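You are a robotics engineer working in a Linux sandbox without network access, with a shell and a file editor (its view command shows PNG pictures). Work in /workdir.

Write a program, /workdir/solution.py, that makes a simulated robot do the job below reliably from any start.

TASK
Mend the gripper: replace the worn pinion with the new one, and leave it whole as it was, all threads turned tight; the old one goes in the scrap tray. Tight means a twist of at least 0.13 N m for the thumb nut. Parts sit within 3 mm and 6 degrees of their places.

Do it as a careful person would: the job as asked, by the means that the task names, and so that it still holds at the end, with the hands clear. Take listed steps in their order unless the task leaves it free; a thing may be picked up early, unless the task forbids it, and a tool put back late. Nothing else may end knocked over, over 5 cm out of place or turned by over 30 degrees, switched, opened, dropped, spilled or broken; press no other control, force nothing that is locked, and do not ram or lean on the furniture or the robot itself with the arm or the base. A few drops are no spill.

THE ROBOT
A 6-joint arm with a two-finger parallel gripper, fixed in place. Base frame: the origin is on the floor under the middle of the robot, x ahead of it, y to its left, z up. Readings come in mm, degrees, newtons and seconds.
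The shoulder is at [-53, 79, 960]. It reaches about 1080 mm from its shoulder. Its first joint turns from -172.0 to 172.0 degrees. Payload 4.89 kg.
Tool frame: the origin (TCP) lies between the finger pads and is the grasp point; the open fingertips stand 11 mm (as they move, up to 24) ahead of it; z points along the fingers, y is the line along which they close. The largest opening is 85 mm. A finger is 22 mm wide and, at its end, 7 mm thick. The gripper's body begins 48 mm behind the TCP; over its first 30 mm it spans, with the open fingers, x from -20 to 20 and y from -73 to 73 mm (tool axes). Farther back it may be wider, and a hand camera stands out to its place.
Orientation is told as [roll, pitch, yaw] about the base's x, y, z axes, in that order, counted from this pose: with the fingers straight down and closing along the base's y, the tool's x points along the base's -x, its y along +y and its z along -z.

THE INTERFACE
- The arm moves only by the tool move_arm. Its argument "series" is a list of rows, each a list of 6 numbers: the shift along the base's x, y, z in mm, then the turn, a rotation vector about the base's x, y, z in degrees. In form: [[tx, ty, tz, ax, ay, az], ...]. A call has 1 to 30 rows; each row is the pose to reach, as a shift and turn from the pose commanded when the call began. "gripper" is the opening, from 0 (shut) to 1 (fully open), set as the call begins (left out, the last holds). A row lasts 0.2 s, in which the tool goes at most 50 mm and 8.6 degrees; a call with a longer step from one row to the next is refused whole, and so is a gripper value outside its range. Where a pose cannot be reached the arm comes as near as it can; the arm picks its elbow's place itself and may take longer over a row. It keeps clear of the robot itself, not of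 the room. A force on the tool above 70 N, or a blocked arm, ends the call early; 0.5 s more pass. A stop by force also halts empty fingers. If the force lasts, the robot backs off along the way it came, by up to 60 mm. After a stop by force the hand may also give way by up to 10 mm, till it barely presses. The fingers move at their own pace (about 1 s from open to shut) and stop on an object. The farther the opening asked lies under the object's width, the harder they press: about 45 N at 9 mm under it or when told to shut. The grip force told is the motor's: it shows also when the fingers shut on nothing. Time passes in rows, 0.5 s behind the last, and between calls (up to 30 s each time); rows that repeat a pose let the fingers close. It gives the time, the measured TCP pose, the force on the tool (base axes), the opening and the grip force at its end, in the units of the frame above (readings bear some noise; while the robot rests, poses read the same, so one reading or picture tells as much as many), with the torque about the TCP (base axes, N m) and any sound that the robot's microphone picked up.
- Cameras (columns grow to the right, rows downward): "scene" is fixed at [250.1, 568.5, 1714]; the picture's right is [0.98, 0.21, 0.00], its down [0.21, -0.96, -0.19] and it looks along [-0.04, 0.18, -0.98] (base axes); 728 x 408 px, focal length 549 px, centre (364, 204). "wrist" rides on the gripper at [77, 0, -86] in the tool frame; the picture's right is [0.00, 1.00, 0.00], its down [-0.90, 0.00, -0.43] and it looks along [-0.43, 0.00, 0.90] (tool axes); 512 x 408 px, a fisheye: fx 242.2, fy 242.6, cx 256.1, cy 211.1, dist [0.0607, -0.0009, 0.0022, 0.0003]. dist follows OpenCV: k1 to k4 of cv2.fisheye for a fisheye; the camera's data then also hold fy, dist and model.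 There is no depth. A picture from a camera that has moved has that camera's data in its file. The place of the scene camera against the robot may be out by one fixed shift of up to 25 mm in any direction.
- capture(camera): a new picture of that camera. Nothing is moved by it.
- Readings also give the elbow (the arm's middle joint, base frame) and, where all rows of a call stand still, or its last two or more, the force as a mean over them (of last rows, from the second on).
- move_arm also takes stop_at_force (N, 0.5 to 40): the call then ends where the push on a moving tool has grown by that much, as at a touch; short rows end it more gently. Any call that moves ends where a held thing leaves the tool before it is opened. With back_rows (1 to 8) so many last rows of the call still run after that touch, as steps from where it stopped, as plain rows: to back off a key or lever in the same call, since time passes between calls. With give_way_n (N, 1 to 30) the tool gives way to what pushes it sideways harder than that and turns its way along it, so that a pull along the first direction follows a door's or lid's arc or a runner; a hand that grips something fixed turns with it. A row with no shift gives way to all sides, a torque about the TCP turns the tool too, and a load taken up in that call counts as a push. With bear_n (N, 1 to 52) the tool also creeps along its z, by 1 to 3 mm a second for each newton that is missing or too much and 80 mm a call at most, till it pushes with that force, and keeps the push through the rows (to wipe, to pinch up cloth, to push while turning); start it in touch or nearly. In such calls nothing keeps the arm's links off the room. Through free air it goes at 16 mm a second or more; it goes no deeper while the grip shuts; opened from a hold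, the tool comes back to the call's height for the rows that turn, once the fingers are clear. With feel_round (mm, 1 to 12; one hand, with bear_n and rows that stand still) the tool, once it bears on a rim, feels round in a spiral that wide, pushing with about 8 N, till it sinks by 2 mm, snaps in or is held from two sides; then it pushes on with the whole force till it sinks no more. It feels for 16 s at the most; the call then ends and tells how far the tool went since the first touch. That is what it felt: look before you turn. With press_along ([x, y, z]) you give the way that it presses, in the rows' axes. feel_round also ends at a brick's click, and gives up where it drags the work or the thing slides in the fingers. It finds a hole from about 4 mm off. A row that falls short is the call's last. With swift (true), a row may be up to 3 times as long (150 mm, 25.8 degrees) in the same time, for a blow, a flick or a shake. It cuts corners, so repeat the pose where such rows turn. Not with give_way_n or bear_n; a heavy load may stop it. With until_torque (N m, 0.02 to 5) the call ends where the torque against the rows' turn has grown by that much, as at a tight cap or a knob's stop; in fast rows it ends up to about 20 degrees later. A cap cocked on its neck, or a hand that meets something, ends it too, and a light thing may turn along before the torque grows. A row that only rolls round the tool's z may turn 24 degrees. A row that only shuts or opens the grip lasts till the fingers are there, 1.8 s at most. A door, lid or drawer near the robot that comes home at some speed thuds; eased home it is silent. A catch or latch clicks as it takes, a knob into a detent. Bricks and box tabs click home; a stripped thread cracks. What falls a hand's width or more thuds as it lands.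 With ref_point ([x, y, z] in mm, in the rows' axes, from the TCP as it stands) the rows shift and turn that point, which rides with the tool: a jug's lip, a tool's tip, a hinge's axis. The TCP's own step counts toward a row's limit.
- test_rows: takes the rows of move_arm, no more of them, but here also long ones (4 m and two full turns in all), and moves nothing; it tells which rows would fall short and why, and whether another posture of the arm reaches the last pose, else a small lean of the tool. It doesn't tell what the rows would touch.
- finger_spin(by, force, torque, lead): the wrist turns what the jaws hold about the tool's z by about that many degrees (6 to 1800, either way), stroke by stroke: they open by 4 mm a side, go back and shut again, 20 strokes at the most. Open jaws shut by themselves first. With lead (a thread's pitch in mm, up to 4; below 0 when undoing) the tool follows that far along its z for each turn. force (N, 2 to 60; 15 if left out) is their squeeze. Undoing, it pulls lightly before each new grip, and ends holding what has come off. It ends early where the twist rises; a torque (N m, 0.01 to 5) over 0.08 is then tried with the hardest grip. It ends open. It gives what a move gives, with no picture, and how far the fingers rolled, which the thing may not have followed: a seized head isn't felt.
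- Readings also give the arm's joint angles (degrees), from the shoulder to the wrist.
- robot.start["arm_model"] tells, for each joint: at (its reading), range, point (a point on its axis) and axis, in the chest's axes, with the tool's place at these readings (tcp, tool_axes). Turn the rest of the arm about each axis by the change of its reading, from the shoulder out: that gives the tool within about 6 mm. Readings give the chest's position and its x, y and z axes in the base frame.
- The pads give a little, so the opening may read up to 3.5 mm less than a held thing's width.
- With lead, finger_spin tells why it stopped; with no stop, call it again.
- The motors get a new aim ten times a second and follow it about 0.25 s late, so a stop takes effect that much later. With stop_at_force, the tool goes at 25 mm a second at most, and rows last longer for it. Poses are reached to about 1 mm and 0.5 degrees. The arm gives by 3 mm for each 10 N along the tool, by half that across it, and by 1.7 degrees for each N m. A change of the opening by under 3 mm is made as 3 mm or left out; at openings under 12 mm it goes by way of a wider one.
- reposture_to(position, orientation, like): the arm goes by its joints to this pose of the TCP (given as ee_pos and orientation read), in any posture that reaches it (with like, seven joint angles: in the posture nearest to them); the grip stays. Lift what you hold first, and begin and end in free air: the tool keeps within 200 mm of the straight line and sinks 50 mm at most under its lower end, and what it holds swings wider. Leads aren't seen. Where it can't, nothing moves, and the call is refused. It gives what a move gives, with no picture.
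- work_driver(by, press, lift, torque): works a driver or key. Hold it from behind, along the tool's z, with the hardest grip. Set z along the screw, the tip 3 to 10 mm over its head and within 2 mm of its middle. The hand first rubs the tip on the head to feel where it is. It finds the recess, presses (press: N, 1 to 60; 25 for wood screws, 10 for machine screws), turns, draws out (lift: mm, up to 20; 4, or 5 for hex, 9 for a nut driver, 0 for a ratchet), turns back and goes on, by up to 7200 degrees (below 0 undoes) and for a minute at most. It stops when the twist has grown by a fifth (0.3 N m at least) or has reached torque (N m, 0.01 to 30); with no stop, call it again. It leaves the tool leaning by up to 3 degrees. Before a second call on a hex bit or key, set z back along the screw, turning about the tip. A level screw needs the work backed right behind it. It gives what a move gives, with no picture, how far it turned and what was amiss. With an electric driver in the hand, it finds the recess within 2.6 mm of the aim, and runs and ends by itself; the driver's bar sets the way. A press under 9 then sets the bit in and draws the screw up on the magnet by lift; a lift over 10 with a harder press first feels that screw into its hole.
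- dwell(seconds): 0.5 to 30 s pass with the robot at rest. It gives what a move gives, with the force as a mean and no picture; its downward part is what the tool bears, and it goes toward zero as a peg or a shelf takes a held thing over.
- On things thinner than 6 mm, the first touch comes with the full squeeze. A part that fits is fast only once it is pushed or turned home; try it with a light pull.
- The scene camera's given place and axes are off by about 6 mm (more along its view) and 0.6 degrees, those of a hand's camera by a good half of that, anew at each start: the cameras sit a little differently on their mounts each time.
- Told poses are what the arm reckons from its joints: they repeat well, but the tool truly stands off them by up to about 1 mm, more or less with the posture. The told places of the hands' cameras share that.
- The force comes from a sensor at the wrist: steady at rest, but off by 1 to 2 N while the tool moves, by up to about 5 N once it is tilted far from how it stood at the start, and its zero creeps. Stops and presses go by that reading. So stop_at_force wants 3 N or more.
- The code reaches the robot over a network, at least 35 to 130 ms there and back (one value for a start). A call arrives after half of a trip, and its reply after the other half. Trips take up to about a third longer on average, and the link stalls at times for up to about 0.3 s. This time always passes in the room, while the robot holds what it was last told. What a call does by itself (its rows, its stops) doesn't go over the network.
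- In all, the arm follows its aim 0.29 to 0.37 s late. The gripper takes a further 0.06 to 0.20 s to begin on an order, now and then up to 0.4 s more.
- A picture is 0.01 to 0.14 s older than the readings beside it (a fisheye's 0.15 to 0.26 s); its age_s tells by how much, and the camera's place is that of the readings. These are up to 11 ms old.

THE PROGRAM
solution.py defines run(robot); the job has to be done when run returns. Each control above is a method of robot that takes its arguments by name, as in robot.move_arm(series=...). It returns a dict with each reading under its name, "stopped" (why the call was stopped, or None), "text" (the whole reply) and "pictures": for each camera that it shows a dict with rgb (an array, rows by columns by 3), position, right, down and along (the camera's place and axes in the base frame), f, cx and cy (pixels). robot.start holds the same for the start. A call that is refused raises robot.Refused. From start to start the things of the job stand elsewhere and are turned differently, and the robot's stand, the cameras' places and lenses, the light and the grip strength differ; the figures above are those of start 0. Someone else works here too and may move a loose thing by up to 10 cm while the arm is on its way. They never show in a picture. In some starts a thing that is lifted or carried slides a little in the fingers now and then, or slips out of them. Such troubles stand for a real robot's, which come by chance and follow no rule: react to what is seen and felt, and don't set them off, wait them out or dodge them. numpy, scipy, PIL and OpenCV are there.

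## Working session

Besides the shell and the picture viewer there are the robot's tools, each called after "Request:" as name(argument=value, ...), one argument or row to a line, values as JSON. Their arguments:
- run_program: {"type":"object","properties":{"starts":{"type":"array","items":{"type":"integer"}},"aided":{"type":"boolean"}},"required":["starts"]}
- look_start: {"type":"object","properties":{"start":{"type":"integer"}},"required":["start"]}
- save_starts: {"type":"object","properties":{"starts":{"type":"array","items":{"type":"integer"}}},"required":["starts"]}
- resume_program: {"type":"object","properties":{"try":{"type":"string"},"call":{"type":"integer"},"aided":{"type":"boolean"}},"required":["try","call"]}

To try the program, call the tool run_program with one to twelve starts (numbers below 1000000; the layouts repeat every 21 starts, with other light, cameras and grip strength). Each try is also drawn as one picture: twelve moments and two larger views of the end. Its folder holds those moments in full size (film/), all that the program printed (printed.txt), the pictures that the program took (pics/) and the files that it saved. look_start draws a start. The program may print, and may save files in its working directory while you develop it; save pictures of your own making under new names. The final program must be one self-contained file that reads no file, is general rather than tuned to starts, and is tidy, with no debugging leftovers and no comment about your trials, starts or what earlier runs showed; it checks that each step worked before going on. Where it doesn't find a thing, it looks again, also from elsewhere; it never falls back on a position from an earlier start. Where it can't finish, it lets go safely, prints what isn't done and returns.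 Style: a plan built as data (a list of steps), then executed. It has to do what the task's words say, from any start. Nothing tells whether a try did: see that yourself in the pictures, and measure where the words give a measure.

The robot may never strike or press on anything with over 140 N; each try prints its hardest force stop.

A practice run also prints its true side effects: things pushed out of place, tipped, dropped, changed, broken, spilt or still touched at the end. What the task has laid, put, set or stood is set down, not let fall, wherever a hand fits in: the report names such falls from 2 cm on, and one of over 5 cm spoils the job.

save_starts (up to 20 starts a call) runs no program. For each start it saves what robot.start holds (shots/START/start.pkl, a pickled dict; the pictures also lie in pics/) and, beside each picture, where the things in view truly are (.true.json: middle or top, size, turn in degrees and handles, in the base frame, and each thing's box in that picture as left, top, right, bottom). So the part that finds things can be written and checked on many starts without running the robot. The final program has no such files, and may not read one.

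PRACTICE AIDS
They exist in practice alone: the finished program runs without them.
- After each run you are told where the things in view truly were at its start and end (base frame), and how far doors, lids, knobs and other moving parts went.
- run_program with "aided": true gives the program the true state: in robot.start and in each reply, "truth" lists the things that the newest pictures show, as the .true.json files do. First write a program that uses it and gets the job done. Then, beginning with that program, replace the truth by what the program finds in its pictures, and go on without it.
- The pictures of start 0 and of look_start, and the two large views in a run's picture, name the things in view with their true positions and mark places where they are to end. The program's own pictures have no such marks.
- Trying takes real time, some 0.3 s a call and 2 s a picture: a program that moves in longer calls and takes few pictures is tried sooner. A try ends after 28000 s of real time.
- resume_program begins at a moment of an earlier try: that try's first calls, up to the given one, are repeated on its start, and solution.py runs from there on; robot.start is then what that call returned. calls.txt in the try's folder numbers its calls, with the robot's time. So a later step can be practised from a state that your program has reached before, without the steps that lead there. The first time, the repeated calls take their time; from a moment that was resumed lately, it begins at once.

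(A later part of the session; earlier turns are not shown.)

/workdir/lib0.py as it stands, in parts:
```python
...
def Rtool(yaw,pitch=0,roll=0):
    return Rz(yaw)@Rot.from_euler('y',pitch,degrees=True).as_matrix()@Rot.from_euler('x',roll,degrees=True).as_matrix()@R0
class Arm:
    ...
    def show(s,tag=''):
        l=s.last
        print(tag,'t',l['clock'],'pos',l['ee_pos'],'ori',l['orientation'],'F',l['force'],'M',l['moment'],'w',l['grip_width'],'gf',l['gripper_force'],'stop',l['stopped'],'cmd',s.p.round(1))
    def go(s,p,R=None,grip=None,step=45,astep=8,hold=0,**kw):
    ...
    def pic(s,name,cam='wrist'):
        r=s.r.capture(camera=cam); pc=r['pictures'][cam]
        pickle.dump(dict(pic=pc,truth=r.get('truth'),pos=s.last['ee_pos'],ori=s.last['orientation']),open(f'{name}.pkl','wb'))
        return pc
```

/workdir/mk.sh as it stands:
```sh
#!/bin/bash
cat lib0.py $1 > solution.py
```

View /workdir/tmp/v.png

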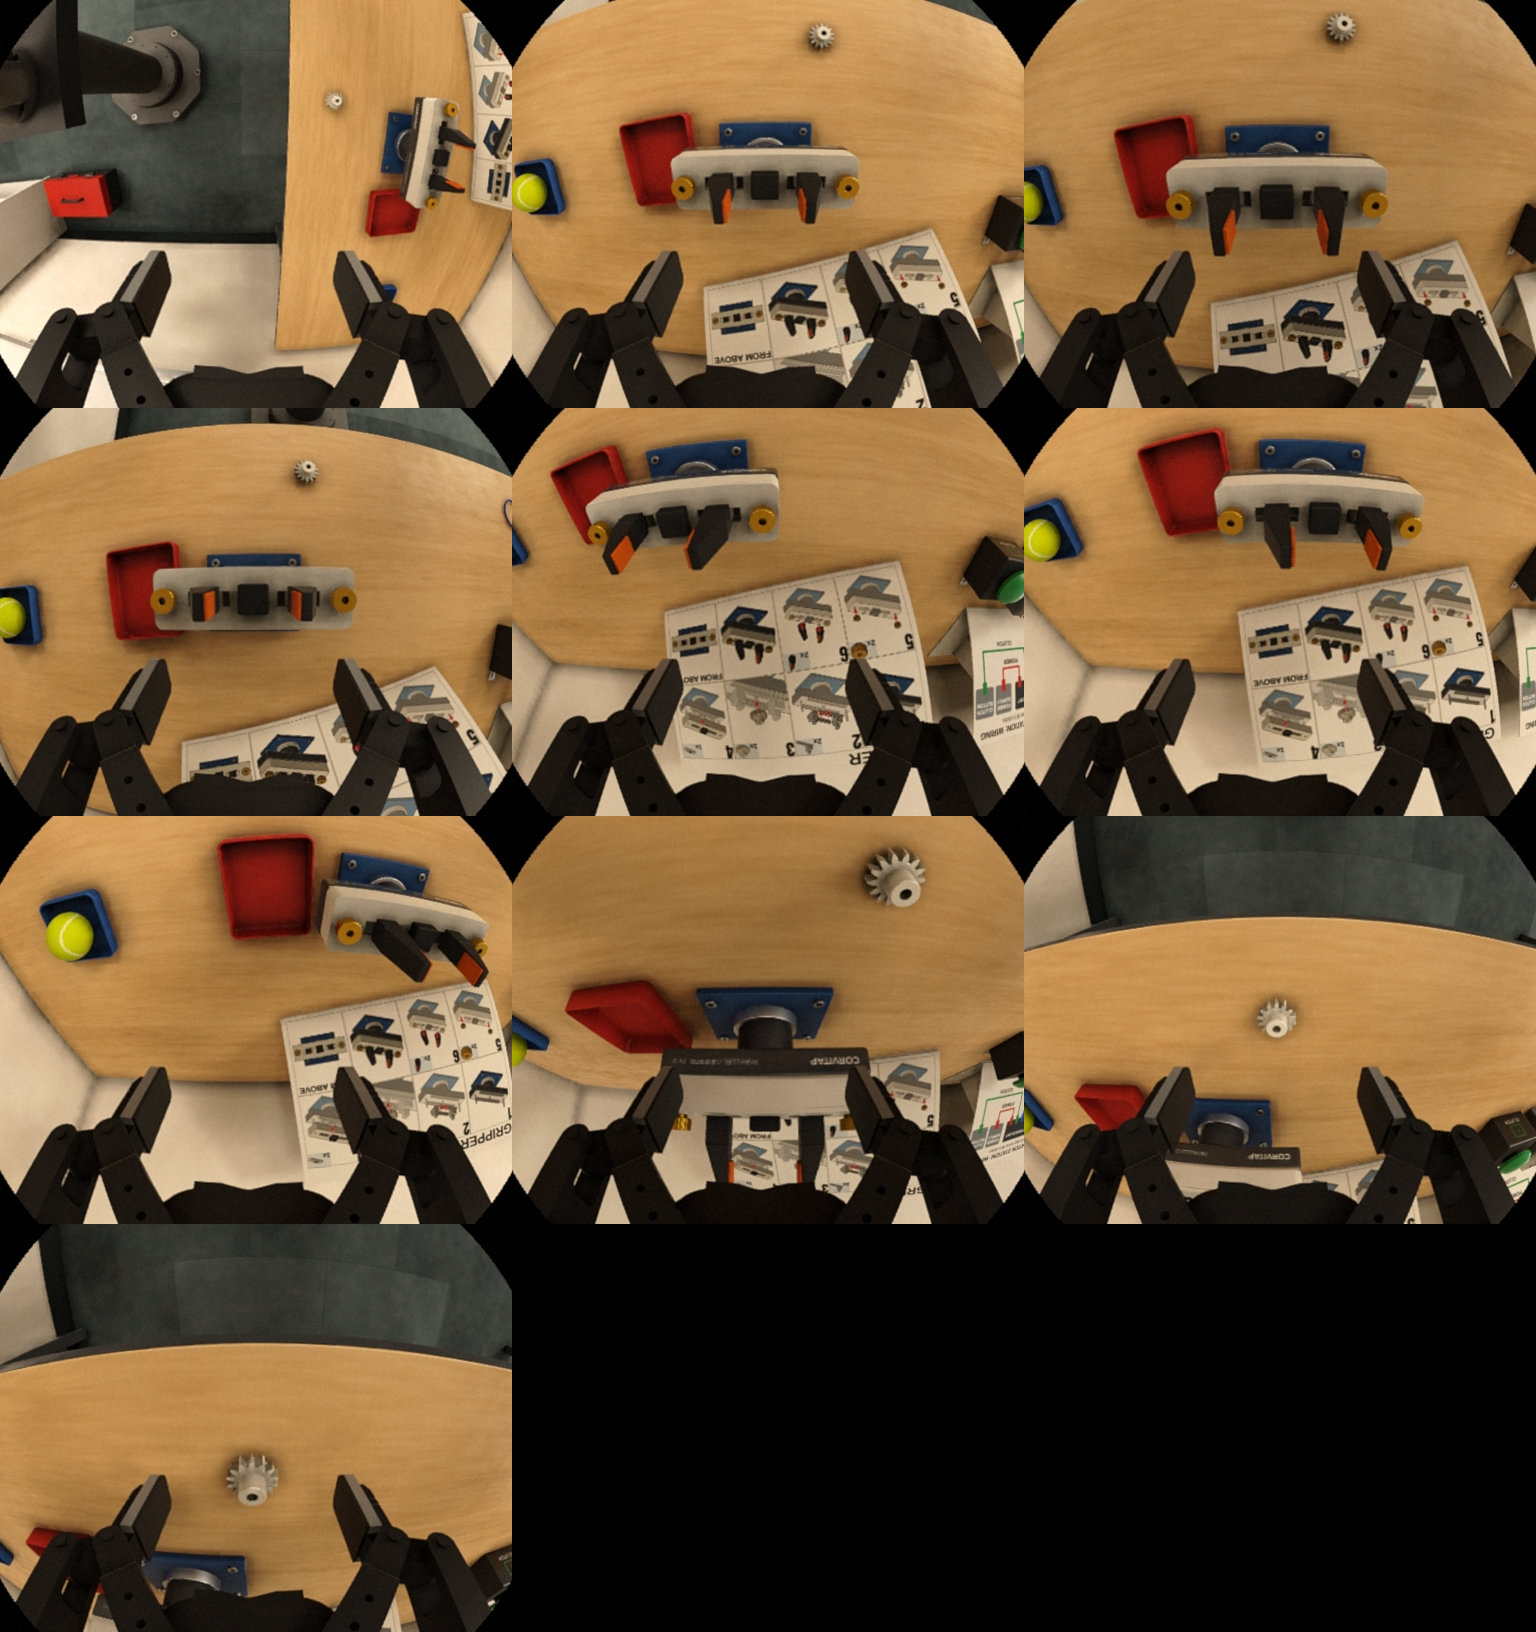

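View /workdir/runs/003_start0/film.png

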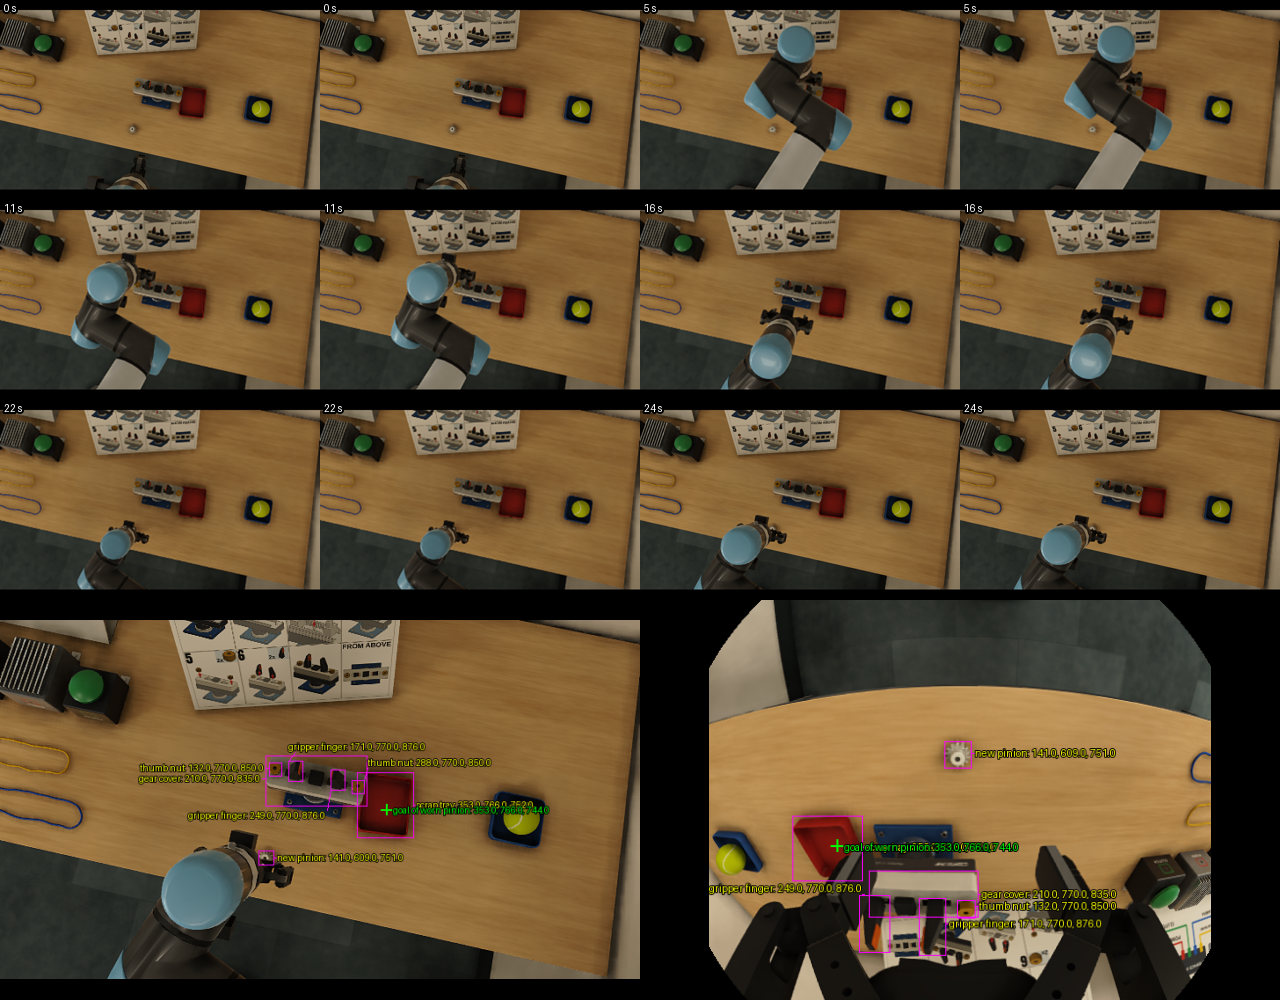

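```bash
cd /workdir; ls runs/003_start0/film; python3 -c "
import cv2,glob
for f in sorted(glob.glob('runs/003_start0/film/*'))[:3]: print(f,cv2.imread(f).shape if f.endswith('png') or f.endswith('jpg') else '')
"; cat runs/003_start0/pics/008_wrist.json
```

```text
00_0s.png
01_0s.png
02_5s.png
03_5s.png
04_11s.png
05_11s.png
06_16s.png
07_16s.png
08_22s.png
09_22s.png
10_24s.png
11_24s.png
runs/003_start0/film/00_0s.png (400, 640, 3)
runs/003_start0/film/01_0s.png (400, 640, 3)
runs/003_start0/film/02_5s.png (400, 640, 3)
{"position": [209.7, 752.3, 1056.8], "right": [-1.0, 0.002, 0.0], "down": [0.0019, 0.9873, 0.1589], "along": [0.0003, 0.1589, -0.9873], "f": 242.2, "cx": 256.1, "cy": 211.1, "fy": 242.6, "dist": [0.0607, -0.0009, 0.0022, 0.0003], "model": "fisheye", "age_s": 0.253}
```

```bash
cd /workdir; cat > cam.py <<'EOF'
import numpy as np, cv2, pickle, json
class Cam:
    def __init__(s,pc):
        s.pc=pc; s.rgb=pc.get('rgb'); s.o=np.array(pc['position'],float)
        M=np.array([pc['right'],pc['down'],pc['along']],float)
        u,_,vt=np.linalg.svd(M); s.M=u@vt
        s.fx=pc['f']; s.fy=pc.get('fy',pc['f']); s.cx=pc['cx']; s.cy=pc['cy']
        s.k=np.array(pc['dist']) if pc.get('model')=='fisheye' else None
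    def proj(s,P):
        q=(np.asarray(P,float)-s.o)@s.M.T
        if s.k is None: return np.stack([s.cx+s.fx*q[...,0]/q[...,2],s.cy+s.fy*q[...,1]/q[...,2]],-1)
        r=np.hypot(q[...,0],q[...,1])+1e-9; t=np.arctan2(r,q[...,2]); t2=t*t
        td=t*(1+t2*(s.k[0]+t2*(s.k[1]+t2*(s.k[2]+t2*s.k[3]))))
        return np.stack([s.cx+s.fx*td*q[...,0]/r,s.cy+s.fy*td*q[...,1]/r],-1)
    def ray(s,uv):
        uv=np.asarray(uv,float); x=(uv[...,0]-s.cx)/s.fx; y=(uv[...,1]-s.cy)/s.fy
        if s.k is None: d=np.stack([x,y,np.ones_like(x)],-1)
        else:
            td=np.hypot(x,y)+1e-9; t=td.copy()
            for _ in range(10):
                t2=t*t; t=td/(1+t2*(s.k[0]+t2*(s.k[1]+t2*(s.k[2]+t2*s.k[3]))))
            d=np.stack([np.sin(t)*x/td,np.sin(t)*y/td,np.cos(t)],-1)
        d=d@s.M; return d/np.linalg.norm(d,axis=-1,keepdims=True)
    def onz(s,uv,z):
        d=s.ray(uv); return s.o+d*((z-s.o[2])/d[...,2])[...,None]
    def patch(s,c,ex,ey,w,h,res):
        u=(np.arange(int(w/res))+.5)*res-w/2; v=(np.arange(int(h/res))+.5)*res-h/2
        P=np.array(c,float)+u[None,:,None]*np.array(ex,float)+v[:,None,None]*np.array(ey,float)
        m=s.proj(P).astype(np.float32)
        return cv2.remap(s.rgb,m[...,0],m[...,1],cv2.INTER_CUBIC)
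def tri(obs):
    A=np.zeros((3,3)); b=np.zeros(3)
    for c,uv in obs:
        d=c.ray(uv); P=np.eye(3)-np.outer(d,d); A+=P; b+=P@c.o
    return np.linalg.solve(A,b)
def load(f):
    if f.endswith('.pkl'): return Cam(pickle.load(open(f,'rb'))['pic'])
    pc=json.load(open(f.replace('.png','.json'))); pc['rgb']=cv2.imread(f)[...,::-1].copy(); return Cam(pc)
EOF
python3 -c "
from cam import *
r='runs/003_start0/'
b0,b1,b2=[load(r+f'b{i}.pkl') for i in range(3)]
print(tri([(b0,(665-512,613-408)),(b1,(214,202)),(b2,(281,1018-816))]))
print(tri([(b0,(899-512,562-408)),(b1,(444,159))]))
print(tri([(b0,(681-512,763-408)),(b1,(233,360)),(b2,(305,1180-816))]))
"

```

```text
[326.27284919 994.78939289 744.81315548]
[-76.1798388  879.42024344 746.37770662]
[ 288.06976542 1126.33620211  992.46799247]
```

```bash
cd /workdir; cat > e2.py <<'EOF'
def run(robot):
    a=Arm(robot)
    a.go([210,620,1080],Rtool(100)); a.show()
    o=np.array([-76,879.4,745.]); r=np.array([.961,.276,0]); u=np.array([-.135,.464,.875]); n=np.array([.24,-.84,.483])
    R=Rtool(106,-30)
    look=R@np.array([-.43,0,.9])
    a.go([150,750,1050],R)
    for i,x in enumerate([150,260,365]):
        c=o+r*x+u*195
        cam=c-look*165
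        p=cam-R@np.array([77,0,-86.])
        a.go(p,R,hold=2); a.show(); a.pic(f's{i}')
    a.go([150,750,1050],R)
    R=Rtool(106,-5)
    look=R@np.array([-.43,0,.9])
    for i,x in enumerate([100,300]):
        c=o+r*x+u*70
        cam=c-look*250
        p=cam-R@np.array([77,0,-86.])
        a.go(p,R,hold=2); a.show(); a.pic(f't{i}')
    a.go([210,700,1000],Rtool(90))
EOF
./mk.sh e2.py
```

```text
(no output)
```

Request:
run_program(
  starts=[0],
  aided=true,
)

```text
start 0: the program ran to its end; ended at 19 s after 14 calls; force stops 0; side effects: none; picture: runs/004_start0/film.png
truly, at the start (base frame, mm): new pinion middle [141.0, 609.0, 751.0], turned 129.0 degrees; gear cover middle [210.0, 770.0, 835.0], turned 0.0 degrees; toothed slide middle [219.0, 775.0, 835.0], turned -180.0 degrees; thumb nut middle [132.0, 770.0, 850.0], turned 0.0 degrees; gripper finger middle [171.0, 770.0, 876.0], turned 0.0 degrees; thumb nut middle [288.0, 770.0, 850.0], turned 0.0 degrees; gripper finger middle [249.0, 770.0, 876.0], turned -180.0 degrees; scrap tray top [353.0, 766.0, 744.0], turned 94.0 degrees
truly, at the end (base frame, mm): new pinion middle [141.0, 609.0, 751.0], turned 129.0 degrees; gear cover middle [210.0, 770.0, 835.0], turned 0.0 degrees; toothed slide middle [219.0, 775.0, 835.0], turned -180.0 degrees; thumb nut middle [132.0, 770.0, 850.0], turned 0.0 degrees; gripper finger middle [171.0, 770.0, 876.0], turned 0.0 degrees; thumb nut middle [288.0, 770.0, 850.0], turned 0.0 degrees; gripper finger middle [249.0, 770.0, 876.0], turned -180.0 degrees; scrap tray top [353.0, 766.0, 744.0], turned 94.0 degrees; scrap tray middle [353.0, 766.0, 752.0], turned 94.0 degrees; leaflet middle [96.0, 1033.0, 873.0], turned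 16.0 degrees
 t 3.3 pos [209.8, 619.8, 1079.8] ori [0.1, 0.1, 99.8] F [0.3, -0.8, -0.2] M [0.12, 0.02, 0.01] w 85.1 gf 0.0 stop None cmd [ 210.  620. 1080.]
 t 7.1 pos [48.6, 986.6, 972.6] ori [-0.2, -30.0, 106.0] F [1.3, -1.7, 0.0] M [0.22, 0.12, 0.03] w 85.1 gf 0.0 stop None cmd [ 49.  986.3 972.8]
 t 8.5 pos [131.3, 1008.0, 972.6] ori [-0.2, -30.1, 106.0] F [2.2, -1.2, -0.3] M [0.17, 0.24, 0.12] w 85.1 gf 0.0 stop None cmd [ 154.7 1016.6  972.8]
 t 9.5 pos [136.5, 1007.9, 971.6] ori [-0.2, -30.2, 106.1] F [1.5, -1.7, -0.1] M [0.2, 0.16, 0.07] w 85.1 gf 0.1 stop None cmd [ 255.6 1045.6  972.8]
 t 14.2 pos [-97.0, 860.8, 941.1] ori [-0.3, -5.6, 106.0] F [1.1, -0.6, 0.0] M [0.09, 0.14, 0.01] w 85.1 gf 0.0 stop None cmd [ 22.4 898.6 942.1]
 t 16.3 pos [95.8, 916.2, 941.2] ori [-0.3, -5.6, 106.0] F [0.5, -0.6, -0.1] M [0.07, 0.04, 0.01] w 85.1 gf 0.0 stop None cmd [214.6 953.8 942.1]
```

```bash
cd /workdir; python3 -c "
from cam import *
o=np.array([-76,879.4,745.]); r=np.array([.961,.276,0]); u=np.array([-.135,.464,.875])
ims=[]
for n in ['s0','s2']:
    c=load('runs/004_start0/'+n+'.pkl')
    ims.append(c.patch(o+r*240+u*195,r,-u,380,140,0.25))
c=load('runs/004_start0/t1.pkl')
ims.append(c.patch(o+r*190+u*65,r,-u,380,130,0.25))
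cv2.imwrite('tmp/v.png',np.vstack(ims)[...,::-1])
"

```

```text
(no output)
```

View /workdir/tmp/v.png

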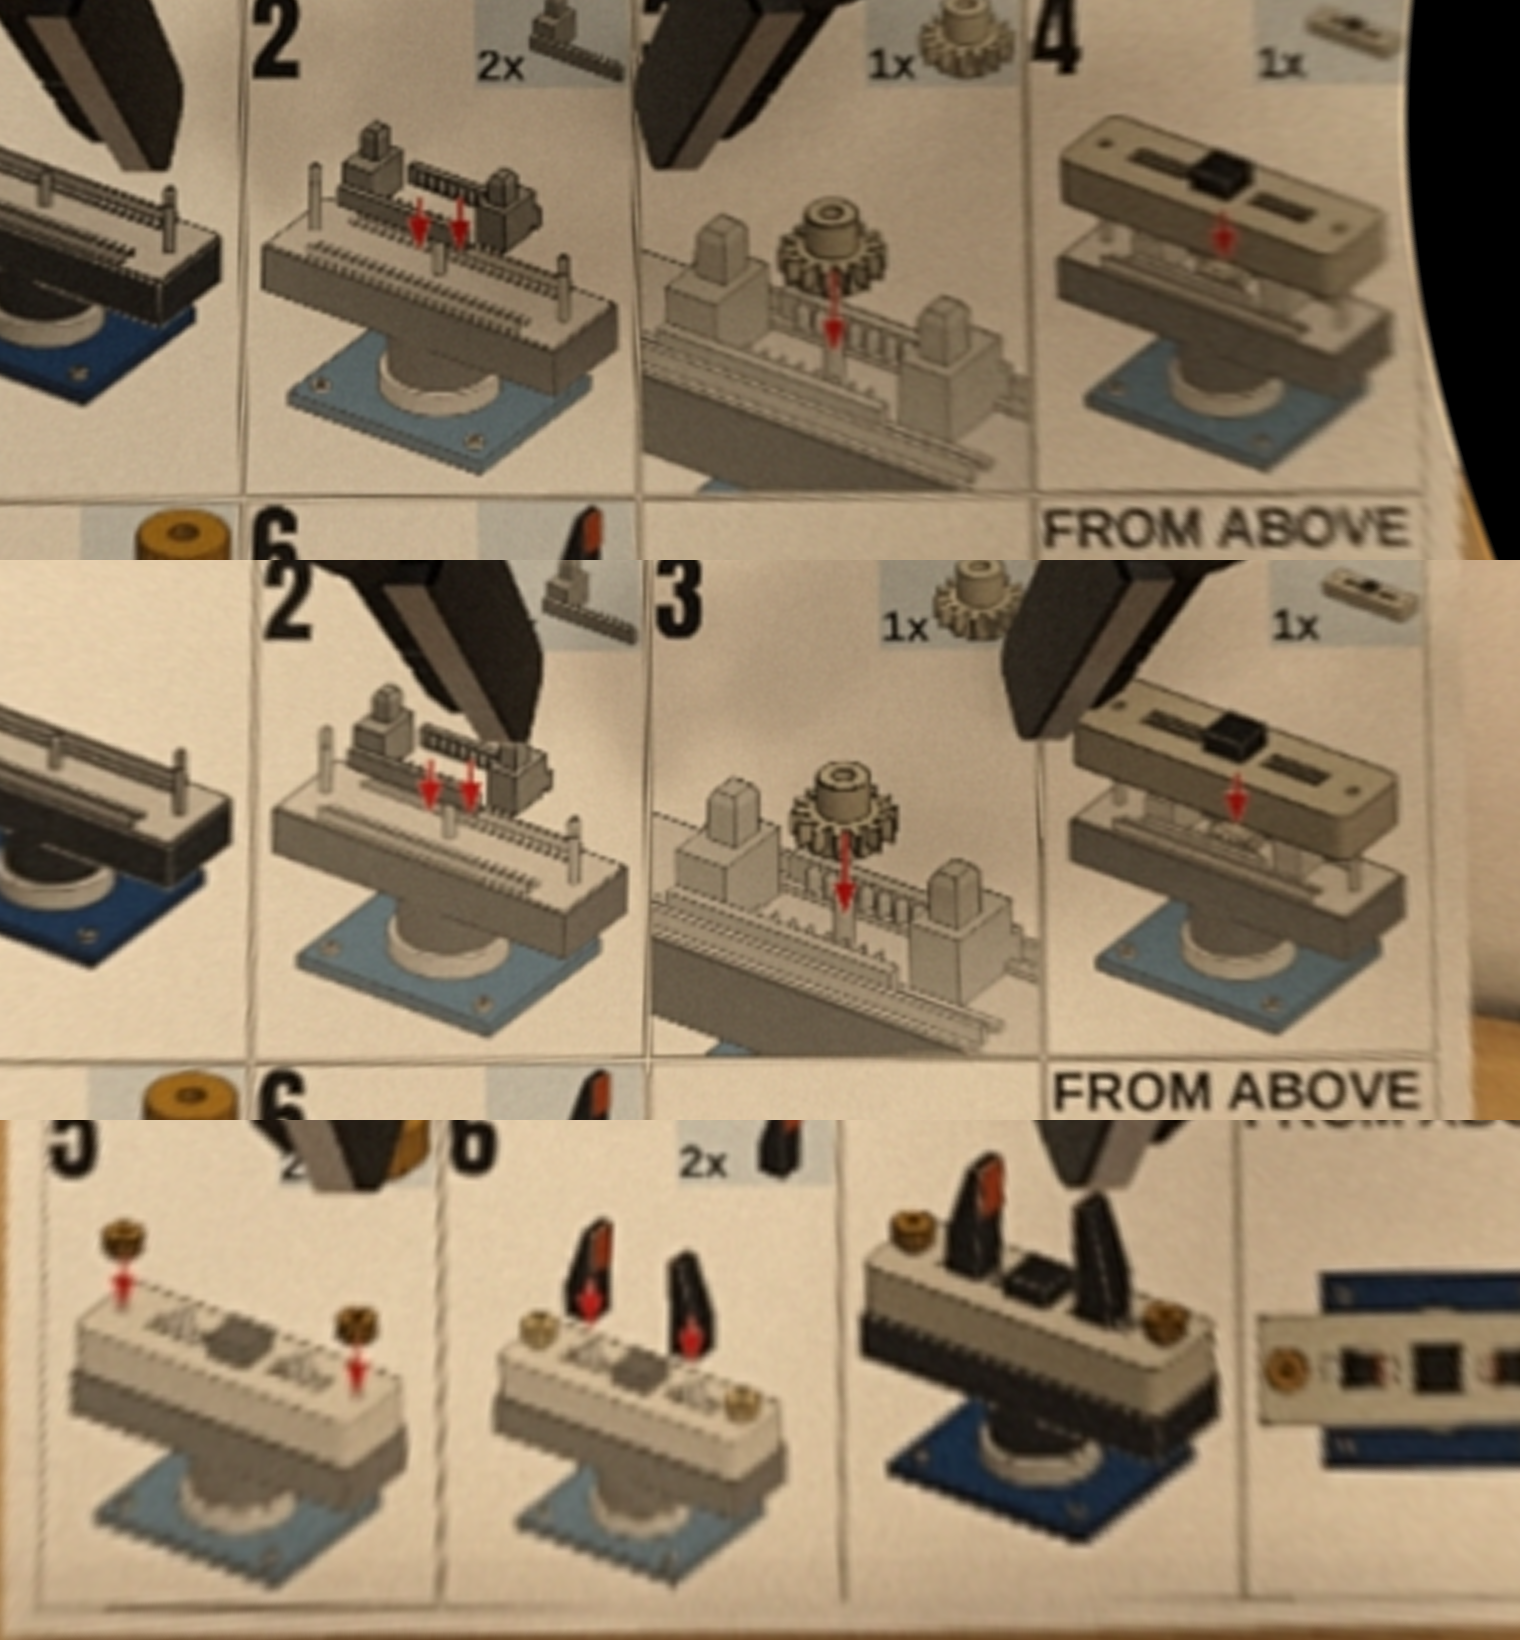

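```bash
cd /workdir; cat > lib0.py <<'EOF'
import numpy as np, cv2, pickle
from scipy.spatial.transform import Rotation as Rot
R0=np.diag([-1.,1.,-1.])
def ori2R(o): return Rot.from_euler('xyz',o,degrees=True).as_matrix()@R0
def R2ori(R): return Rot.from_matrix(R@R0.T).as_euler('xyz',degrees=True)
def Rz(a): return Rot.from_euler('z',a,degrees=True).as_matrix()
def Rtool(yaw,pitch=0,roll=0):
    return Rz(yaw)@Rot.from_euler('y',pitch,degrees=True).as_matrix()@Rot.from_euler('x',roll,degrees=True).as_matrix()@R0
STD=('clock','ee_pos','orientation','force:','moment','grip_width','gripper_force','joint','elbow','chest','pictures')
class Arm:
    def __init__(s,robot):
        s.r=robot; s.last=robot.start
        s.p=np.array(s.last['ee_pos'],float); s.R=ori2R(s.last['orientation']); s.n=0; s.log=[]
    def show(s,tag=''):
        l=s.last
        ex=[x for x in l['text'].split('\n') if not x.startswith(STD)]
        print(tag,'t',l['clock'],l['ee_pos'],l['orientation'],'F',l['force'],'M',l['moment'],'w',l['grip_width'],'gf',l['gripper_force'],'j7',l['joint angles'][6],'cmd',s.p.round(1),' | '.join(ex))
    def go(s,p,R=None,grip=None,step=45,astep=8,hold=0,**kw):
        p=np.array(p,float); R=s.R if R is None else R
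        d=p-s.p; rv=Rot.from_matrix(R@s.R.T).as_rotvec(degrees=True)
        n=int(max(1,np.ceil(np.linalg.norm(d)/step),np.ceil(np.linalg.norm(rv)/astep)))
        if n+hold>30:
            m=s.p+d/2; Rm=Rot.from_rotvec(rv/2,degrees=True).as_matrix()@s.R
            s.go(m,Rm,grip,step,astep,0,**kw)
            if s.last['stopped']: return s.last
            return s.go(p,R,None,step,astep,hold,**kw)
        rows=[list(d*k/n)+list(rv*k/n) for k in range(1,n+1)]
        rows+= [rows[-1]]*hold
        if grip is not None: kw['gripper']=float(grip)/85
        s.last=s.r.move_arm(series=[[float(x) for x in r] for r in rows],**kw)
        if s.last['stopped'] or 'short' in s.last['text'] or 'bear_n' in kw or 'give_way_n' in kw: s.sync()
        else: s.p,s.R=p,R
        return s.last
    def rel(s,d,**kw): return s.go(s.p+np.array(d,float),**kw)
    def sync(s):
        s.p=np.array(s.last['ee_pos'],float); s.R=ori2R(s.last['orientation'])
    def grip(s,w,n=1):
        s.last=s.r.move_arm(series=[[0]*6]*n,gripper=w/85); return s.last
    def spin(s,**kw):
        s.last=s.r.finger_spin(**kw); s.sync(); return s.last
    def pic(s,name,cam='wrist'):
        r=s.r.capture(camera=cam); pc=r['pictures'][cam]
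        pickle.dump(dict(pic=pc,truth=r.get('truth'),pos=s.last['ee_pos'],ori=s.last['orientation'],w=s.last['grip_width']),open(f'{name}.pkl','wb'))
        s.truth=r.get('truth')
        return pc
    def tr(s,*names):
        print('   TRUTH','; '.join(f"{t['name']} {t.get('centre',t.get('top'))} {t['size']} y{t['yaw']} t{t.get('tilt')}" for t in s.truth if any(n in t['name'] for n in names)))
EOF
cat > e3.py <<'EOF'
def run(robot):
    a=Arm(robot)
    a.go([171,700,1000],Rtool(0))
    a.go([171,770,940],grip=50,hold=2); a.pic('f0'); a.show()
    park=[(20,700),(20,780)]
    for i,x in enumerate([171,249]):
        a.go([x,770,950],grip=45)
        a.go([x,770,872],hold=2,stop_at_force=10); a.show('down'); a.pic(f'f{i}a')
        a.grip(0); a.show('grip'); 
        for k in range(5):
            a.rel([0,0,3],hold=2); a.show('pull')
        a.go([x,770,950],hold=2); a.show('up'); a.pic(f'f{i}b'); a.tr('finger')
        a.go([*park[i],950])
        a.go([*park[i],785])
        a.go([*park[i],760],stop_at_force=4,step=2); a.show('set')
        a.grip(45); a.show('open')
        a.go([*park[i],950],hold=2); a.pic(f'f{i}c'); a.tr('finger')
    a.go([132,770,950],grip=40)
    a.go([132,770,900],hold=2); a.pic('n0'); a.tr('slide','nut')
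    a.go([132,770,869],hold=2,stop_at_force=10); a.show('down'); a.pic('n1')
    a.spin(by=-360,lead=-1,torque=0.5); a.show('spin'); a.pic('n2'); a.tr('nut')
EOF
./mk.sh e3.py
```

```text
(no output)
```

Request:
run_program(
  starts=[0],
  aided=true,
)

```text
start 0: the program ran to its end; ended at 86 s after 44 calls; force stops 0; side effects: none; picture: runs/005_start0/film.png
truly, at the start (base frame, mm): new pinion middle [141.0, 609.0, 751.0], turned 129.0 degrees; gear cover middle [210.0, 770.0, 835.0], turned 0.0 degrees; toothed slide middle [219.0, 775.0, 835.0], turned -180.0 degrees; thumb nut middle [132.0, 770.0, 850.0], turned 0.0 degrees; gripper finger middle [171.0, 770.0, 876.0], turned 0.0 degrees; thumb nut middle [288.0, 770.0, 850.0], turned 0.0 degrees; gripper finger middle [249.0, 770.0, 876.0], turned -180.0 degrees; scrap tray top [353.0, 766.0, 744.0], turned 94.0 degrees
truly, at the end (base frame, mm): new pinion middle [141.0, 609.0, 751.0], turned 129.0 degrees; gear cover middle [210.0, 770.0, 835.0], turned 0.0 degrees; toothed slide middle [201.0, 765.0, 835.0], turned 0.0 degrees; toothed slide middle [219.0, 775.0, 835.0], turned -180.0 degrees; thumb nut middle [132.0, 770.0, 851.0], turned 0.0 degrees; gripper finger middle [21.0, 700.0, 773.0], turned 0.0 degrees; thumb nut middle [288.0, 770.0, 850.0], turned 0.0 degrees; gripper finger middle [20.0, 780.0, 773.0], turned -180.0 degrees; scrap tray top [353.0, 766.0, 744.0], turned 94.0 degrees; scrap tray middle [353.0, 766.0, 752.0], turned 94.0 degrees; leaflet middle [96.0, 1033.0, 873.0], turned 16.0 degrees
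 37.7 [248.4, 769.7, 872.5] [-0.1, 0.0, 0.0] F [0.6, 0.0, -6.7] M [-0.06, 0.08, 0.02] w 22.1 gf 44.4 j7 66.5 cmd [249. 770. 875.] mean force: [0.8, 0.36, -5.24]
pull t 39.0 [248.4, 770.3, 877.6] [0.0, 0.0, 0.0] F [0.3, 0.1, -0.2] M [-0.01, 0.03, 0.0] w 22.1 gf 45.0 j7 66.5 cmd [249. 770. 878.] mean force: [0.59, 0.06, -0.22] | heard: pop
pull t 40.3 [248.2, 770.2, 880.9] [0.0, 0.0, 0.0] F [0.7, -0.2, 0.0] M [0.03, 0.09, -0.01] w 22.1 gf 45.1 j7 66.5 cmd [249. 770. 881.] mean force: [0.55, -0.09, -0.2]
pull t 41.6 [248.3, 770.3, 884.1] [-0.1, 0.0, 0.0] F [1.0, 0.8, -0.6] M [-0.12, 0.13, 0.0] w 22.1 gf 44.9 j7 66.5 cmd [249. 770. 884.] mean force: [0.91, 0.64, -0.45]
pull t 42.9 [248.3, 770.3, 886.9] [-0.1, 0.0, 0.0] F [-0.1, 0.4, -1.2] M [-0.07, -0.02, 0.01] w 22.1 gf 44.7 j7 66.5 cmd [249. 770. 887.] mean force: [0.12, 0.44, -1.1]
up t 44.4 [248.4, 770.5, 949.9] [-0.1, 0.0, 0.0] F [0.4, 0.0, -1.2] M [0.0, 0.03, 0.0] w 22.1 gf 45.0 j7 66.5 cmd [249. 770. 950.] mean force: [0.43, -0.28, -0.52]
   TRUTH gripper finger [21.0, 700.0, 773.0] [22.0, 22.0, 66.0] y0.0 t0; gripper finger [249.0, 770.0, 954.0] [22.0, 22.0, 66.0] y-180.0 t0
set t 50.7 [19.3, 779.8, 768.8] [0.0, 0.0, 0.0] F [0.3, 0.7, 0.5] M [-0.05, 0.0, 0.02] w 22.1 gf 45.2 j7 83.1 cmd [ 19.3 779.8 768.8] stopped in row 12: the force on the tool changed by as much as was asked; the commanded pose now lies on the row's line, as far along as the tool got
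open t 52.0 [19.3, 779.8, 768.8] [-0.1, 0.0, 0.0] F [0.2, 0.5, 0.2] M [-0.07, 0.01, 0.02] w 45.1 gf 0.1 j7 83.1 cmd [ 19.3 779.8 768.8] mean force: [0.21, 0.44, 0.32]
   TRUTH gripper finger [21.0, 700.0, 773.0] [22.0, 22.0, 66.0] y0.0 t0; gripper finger [20.0, 780.0, 773.0] [22.0, 22.0, 66.0] y-180.0 t0
   TRUTH toothed slide [201.0, 765.0, 835.0] [80.0, 32.0, 40.0] y0.0 t0; toothed slide [219.0, 775.0, 835.0] [80.0, 32.0, 40.0] y-180.0 t0; thumb nut [132.0, 770.0, 850.0] [22.0, 22.0, 15.0] y0.0 t0; thumb nut [288.0, 770.0, 850.0] [22.0, 22.0, 15.0] y0.0 t0
down t 59.4 [132.3, 770.1, 868.6] [0.0, 0.0, 0.0] F [0.7, 0.2, 0.0] M [-0.02, 0.08, 0.03] w 40.0 gf 0.1 j7 74.7 cmd [132. 770. 869.] mean force: [0.6, 0.47, 0.19]
spin t 85.7 [132.5, 769.9, 869.7] [-0.2, 0.0, -179.9] F [0.0, -0.2, 0.3] M [0.03, -0.02, 0.0] w 32.8 gf 0.0 j7 -105.4 cmd [132.5 769.9 869.7] mean force: [-0.02, -0.19, 0.19] | fingers rolled: -360.0 | strokes: 3
   TRUTH thumb nut [132.0, 770.0, 851.0] [22.0, 22.0, 15.0] y0.0 t0; thumb nut [288.0, 770.0, 850.0] [22.0, 22.0, 15.0] y0.0 t0
```

```bash
cd /workdir; head -22 runs/005_start0/printed.txt | cut -c1-260; tail -8 runs/005_start0/calls.txt; cat > vp.py <<'EOF'
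import sys,cv2,numpy as np,pickle
# vp.py scale cols dir names... [crop via env]
import os
sc,cols,d=float(sys.argv[1]),int(sys.argv[2]),sys.argv[3]
ims=[pickle.load(open(f'{d}/{n}.pkl','rb'))['pic']['rgb'][...,::-1] for n in sys.argv[4:]]
if 'CROP' in os.environ:
    x0,y0,x1,y1=map(int,os.environ['CROP'].split(',')); ims=[i[y0:y1,x0:x1] for i in ims]
g=float(os.environ.get('G',1))
ims=[(255*(i/255.)**g).astype(np.uint8) for i in ims]
ims=[cv2.resize(i,None,fx=sc,fy=sc,interpolation=cv2.INTER_CUBIC if sc>1 else cv2.INTER_AREA) for i in ims]
while len(ims)%cols: ims.append(ims[0]*0)
cv2.imwrite('tmp/v.png',np.vstack([np.hstack(ims[j:j+cols]) for j in range(0,len(ims),cols)]))
EOF
G=0.7 CROP=96,40,416,380 python3 vp.py 1.25 4 runs/005_start0 f0 f0a f0b f0c f1b n0 n1 n2
```

```text
 t 3.8 [170.6, 770.2, 939.7] [-0.1, 0.0, 0.0] F [0.8, -0.7, 0.3] M [0.1, 0.08, 0.04] w 50.4 gf 0.1 j7 71.9 cmd [171. 770. 940.] mean force: [0.66, 0.07, 0.2]
down t 9.8 [170.6, 770.3, 871.6] [-0.1, 0.0, 0.0] F [0.3, -0.2, 0.6] M [0.03, 0.04, 0.02] w 45.1 gf 0.0 j7 71.9 cmd [171. 770. 872.] mean force: [0.38, -0.02, 0.5]
grip t 11.4 [170.5, 770.3, 871.7] [-0.1, 0.0, 0.0] F [0.2, -0.4, 0.7] M [0.01, 0.03, 0.02] w 22.1 gf 45.2 j7 71.9 cmd [171. 770. 872.] mean force: [0.24, -0.28, 0.6]
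pull t 12.7 [170.5, 770.2, 872.1] [-0.1, 0.0, 0.0] F [-0.2, -0.1, -6.6] M [-0.04, 0.0, 0.01] w 22.1 gf 45.0 j7 71.9 cmd [171. 770. 875.] mean force: [0.27, 0.43, -5.65]
pull t 13.9 [170.7, 770.1, 878.1] [0.0, 0.0, 0.0] F [0.2, -0.2, -0.4] M [0.03, 0.03, 0.0] w 22.1 gf 44.9 j7 71.9 cmd [171. 770. 878.] mean force: [0.21, -0.33, -0.5] | heard: pop
pull t 15.2 [170.6, 769.9, 880.9] [0.0, 0.0, 0.0] F [0.5, -0.1, -1.1] M [0.02, 0.07, 0.0] w 22.1 gf 44.3 j7 71.9 cmd [171. 770. 881.] mean force: [0.59, -0.08, -0.86]
pull t 16.5 [170.7, 770.2, 883.7] [-0.1, 0.0, 0.0] F [0.6, 0.0, -0.9] M [0.01, 0.08, -0.01] w 22.1 gf 45.3 j7 71.9 cmd [171. 770. 884.] mean force: [0.55, 0.26, -0.77]
pull t 17.9 [170.5, 770.1, 886.6] [-0.1, 0.0, 0.0] F [0.6, 0.3, -0.4] M [-0.03, 0.06, -0.01] w 22.1 gf 44.5 j7 71.9 cmd [171. 770. 887.] mean force: [0.62, 0.23, -0.51]
up t 19.4 [170.6, 770.3, 950.0] [-0.1, 0.0, 0.0] F [1.1, -0.5, -1.4] M [0.07, 0.16, -0.01] w 22.1 gf 44.7 j7 71.9 cmd [171. 770. 950.] mean force: [0.93, -0.54, -0.65]
   TRUTH gripper finger [171.0, 770.0, 955.0] [22.0, 22.0, 66.0] y0.0 t0; gripper finger [249.0, 770.0, 876.0] [22.0, 22.0, 66.0] y-180.0 t0
set t 25.3 [20.7, 700.1, 768.3] [-0.1, 0.0, 0.0] F [0.9, 0.6, 0.8] M [-0.05, 0.13, 0.02] w 22.1 gf 45.0 j7 82.2 cmd [ 20.7 700.1 768.3] stopped in row 12: the force on the tool changed by as much as was asked; the commanded pose now lies on the row's line, as 
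open t 26.6 [20.7, 700.1, 768.3] [-0.1, 0.0, 0.0] F [0.9, 0.5, 0.9] M [-0.06, 0.11, 0.01] w 45.1 gf 0.1 j7 82.2 cmd [ 20.7 700.1 768.3] mean force: [1.03, 0.49, 0.66]
   TRUTH gripper finger [21.0, 700.0, 773.0] [22.0, 22.0, 66.0] y0.0 t0; gripper finger [249.0, 770.0, 876.0] [22.0, 22.0, 66.0] y-180.0 t0
down t 34.9 [248.5, 769.8, 872.0] [-0.1, 0.0, 0.0] F [0.6, 0.4, 0.2] M [-0.05, 0.06, 0.03] w 45.1 gf 0.1 j7 66.5 cmd [249. 770. 872.] mean force: [0.54, 0.44, 0.24]
grip t 36.4 [248.5, 769.8, 872.1] [-0.1, 0.0, 0.0] F [0.7, 0.1, 0.4] M [-0.03, 0.06, 0.02] w 22.1 gf 44.8 j7 66.5 cmd [249. 770. 872.] mean force: [0.59, 0.44, 0.26]
pull t 37.7 [248.4, 769.7, 872.5] [-0.1, 0.0, 0.0] F [0.6, 0.0, -6.7] M [-0.06, 0.08, 0.02] w 22.1 gf 44.4 j7 66.5 cmd [249. 770. 875.] mean force: [0.8, 0.36, -5.24]
pull t 39.0 [248.4, 770.3, 877.6] [0.0, 0.0, 0.0] F [0.3, 0.1, -0.2] M [-0.01, 0.03, 0.0] w 22.1 gf 45.0 j7 66.5 cmd [249. 770. 878.] mean force: [0.59, 0.06, -0.22] | heard: pop
pull t 40.3 [248.2, 770.2, 880.9] [0.0, 0.0, 0.0] F [0.7, -0.2, 0.0] M [0.03, 0.09, -0.01] w 22.1 gf 45.1 j7 66.5 cmd [249. 770. 881.] mean force: [0.55, -0.09, -0.2]
pull t 41.6 [248.3, 770.3, 884.1] [-0.1, 0.0, 0.0] F [1.0, 0.8, -0.6] M [-0.12, 0.13, 0.0] w 22.1 gf 44.9 j7 66.5 cmd [249. 770. 884.] mean force: [0.91, 0.64, -0.45]
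pull t 42.9 [248.3, 770.3, 886.9] [-0.1, 0.0, 0.0] F [-0.1, 0.4, -1.2] M [-0.07, -0.02, 0.01] w 22.1 gf 44.7 j7 66.5 cmd [249. 770. 887.] mean force: [0.12, 0.44, -1.1]
up t 44.4 [248.4, 770.5, 949.9] [-0.1, 0.0, 0.0] F [0.4, 0.0, -1.2] M [0.0, 0.03, 0.0] w 22.1 gf 45.0 j7 66.5 cmd [249. 770. 950.] mean force: [0.43, -0.28, -0.52]
   TRUTH gripper finger [21.0, 700.0, 773.0] [22.0, 22.0, 66.0] y0.0 t0; gripper finger [249.0, 770.0, 954.0] [22.0, 22.0, 66.0] y-180.0 t0
37 54.2 s capture
38 55.5 s move_arm
39 57.0 s move_arm
40 57.0 s capture
41 59.4 s move_arm
42 59.4 s capture
43 85.7 s finger_spin
44 85.7 s capture
```

View /workdir/tmp/v.png

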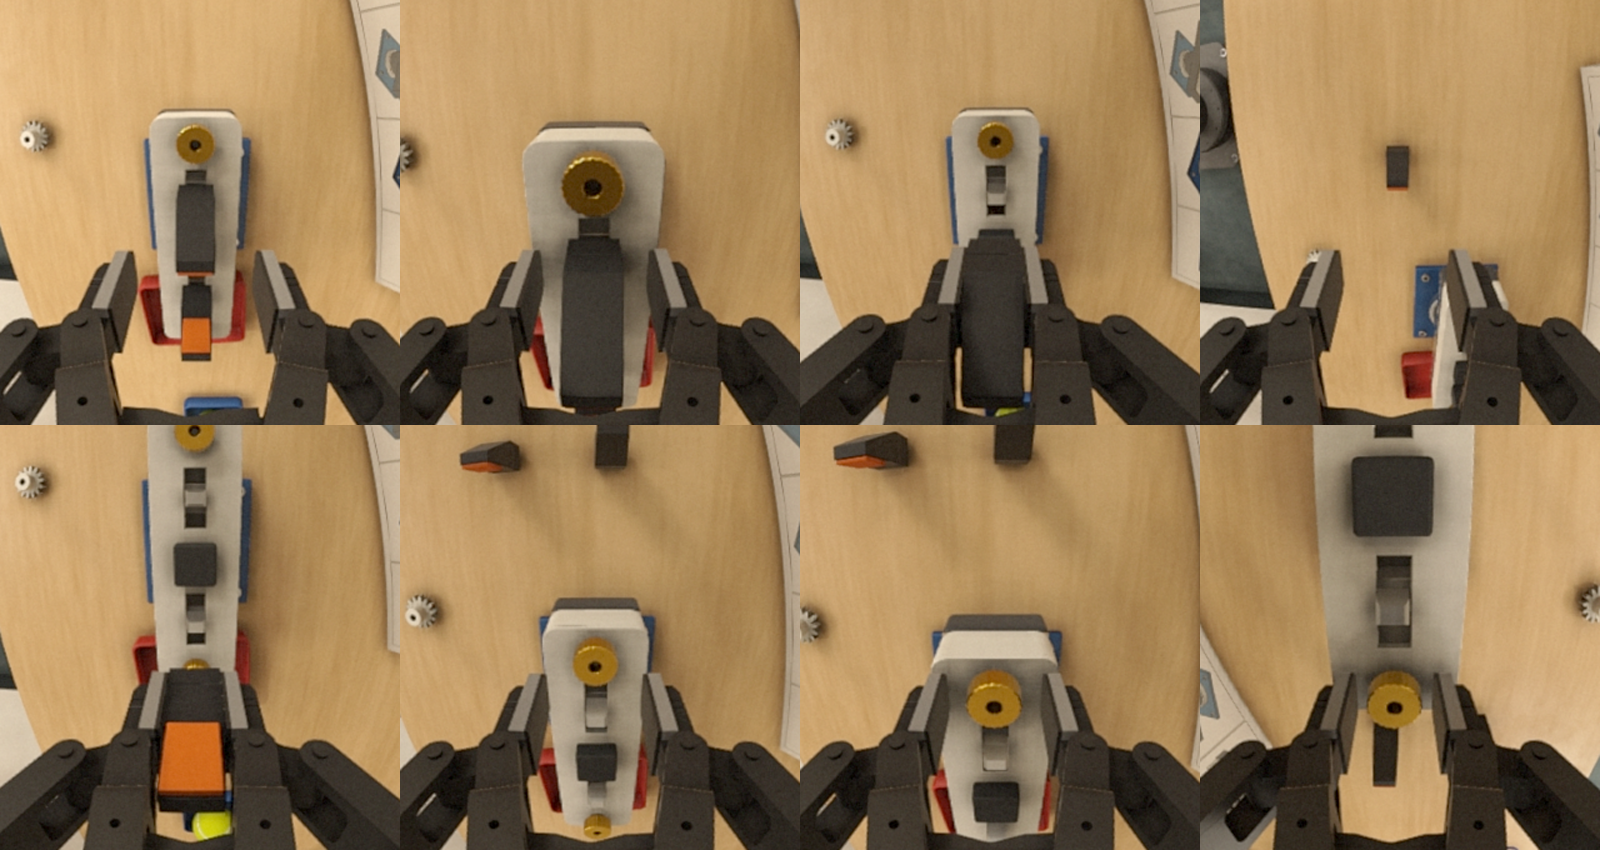

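```bash
cd /workdir; cat > e4.py <<'EOF'
def run(robot):
    a=Arm(robot)
    for k in range(4):
        a.spin(by=-720,lead=-1); a.show('spin'); a.pic(f'n{k}'); a.tr('nut')
        if a.last['gripper_force']>5: break
    a.rel([0,0,15],step=3,hold=2); a.show('lift'); a.pic('nl'); a.tr('nut')
    a.rel([0,0,30],hold=2); a.show('lift'); a.pic('nl2'); a.tr('nut')
EOF
./mk.sh e4.py
```

```text
(no output)
```

Request:
resume_program(
  try="runs/005_start0",
  call=44,
  aided=true,
)

```text
start 0: the program ran to its end; ended at 247 s after 10 calls; force stops 0; side effects: service nut0 is still touched; picture: runs/006_start0/film.png
truly, at the start (base frame, mm): new pinion middle [141.0, 609.0, 751.0], turned 129.0 degrees; gear cover middle [210.0, 770.0, 835.0], turned 0.0 degrees; toothed slide middle [219.0, 775.0, 835.0], turned -180.0 degrees; thumb nut middle [132.0, 770.0, 850.0], turned 0.0 degrees; gripper finger middle [171.0, 770.0, 876.0], turned 0.0 degrees; thumb nut middle [288.0, 770.0, 850.0], turned 0.0 degrees; gripper finger middle [249.0, 770.0, 876.0], turned -180.0 degrees; scrap tray top [353.0, 766.0, 744.0], turned 94.0 degrees
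truly, at the end (base frame, mm): new pinion middle [141.0, 609.0, 751.0], turned 129.0 degrees; gear cover middle [210.0, 770.0, 835.0], turned 0.0 degrees; toothed slide middle [201.0, 765.0, 835.0], turned 0.0 degrees; toothed slide middle [219.0, 775.0, 835.0], turned -180.0 degrees; thumb nut middle [132.0, 770.0, 906.0], turned 50.0 degrees; thumb nut middle [288.0, 770.0, 850.0], turned 0.0 degrees; gripper finger middle [20.0, 780.0, 773.0], turned -180.0 degrees; scrap tray top [353.0, 766.0, 744.0], turned 94.0 degrees; leaflet middle [96.0, 1033.0, 873.0], turned 16.0 degrees; scrap tray middle [353.0, 766.0, 752.0], turned 94.0 degrees
spin t 147.9 [132.0, 769.7, 872.8] [0.0, -0.9, -179.9] F [1.4, -0.5, -0.9] M [0.06, 0.19, 0.0] w 32.8 gf 0.1 j7 -105.7 cmd [132.  769.7 872.8] mean force: [1.53, -0.47, -0.86] | fingers rolled: -720.0 | strokes: 5
   TRUTH thumb nut [132.0, 770.0, 853.0] [22.0, 22.0, 15.0] y0.0 t0; thumb nut [288.0, 770.0, 850.0] [22.0, 22.0, 15.0] y0.0 t0
spin t 211.5 [133.0, 770.0, 875.1] [0.7, -0.7, 179.7] F [0.7, 0.1, -0.2] M [-0.03, 0.07, 0.0] w 32.8 gf 0.1 j7 -105.3 cmd [133.  770.  875.1] mean force: [0.7, 0.07, -0.32] | fingers rolled: -720.0 | strokes: 5
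   TRUTH thumb nut [132.0, 770.0, 855.0] [22.0, 22.0, 15.0] y0.0 t0; thumb nut [288.0, 770.0, 850.0] [22.0, 22.0, 15.0] y0.0 t0
spin t 243.8 [132.9, 770.3, 881.6] [0.4, -1.1, -130.3] F [0.9, -0.2, -0.4] M [0.02, 0.12, -0.03] w 22.1 gf 44.5 j7 -155.1 cmd [132.9 770.3 881.6] fingers rolled: -410.0 | strokes: 3 | stopped: it has come off its thread and is still held
   TRUTH thumb nut [132.0, 770.0, 861.0] [22.0, 22.0, 15.0] y50.0 t1; thumb nut [288.0, 770.0, 850.0] [22.0, 22.0, 15.0] y0.0 t0
lift t 245.9 [132.7, 770.3, 896.9] [0.4, -1.1, -130.3] F [0.5, 0.2, 0.2] M [-0.04, 0.06, -0.01] w 22.1 gf 44.8 j7 -155.1 cmd [132.9 770.3 896.6] mean force: [0.47, 0.05, 0.05]
   TRUTH thumb nut [132.0, 770.0, 876.0] [22.0, 22.0, 15.0] y50.0 t1; thumb nut [288.0, 770.0, 850.0] [22.0, 22.0, 15.0] y0.0 t0
lift t 247.3 [132.7, 770.5, 926.9] [0.4, -1.1, -130.3] F [1.2, 0.1, -0.8] M [-0.03, 0.15, -0.03] w 22.1 gf 44.8 j7 -155.1 cmd [132.9 770.3 926.6] mean force: [1.08, -0.1, -0.58]
   TRUTH thumb nut [132.0, 770.0, 906.0] [22.0, 22.0, 15.0] y50.0 t1; thumb nut [288.0, 770.0, 850.0] [22.0, 22.0, 15.0] y0.0 t0
```

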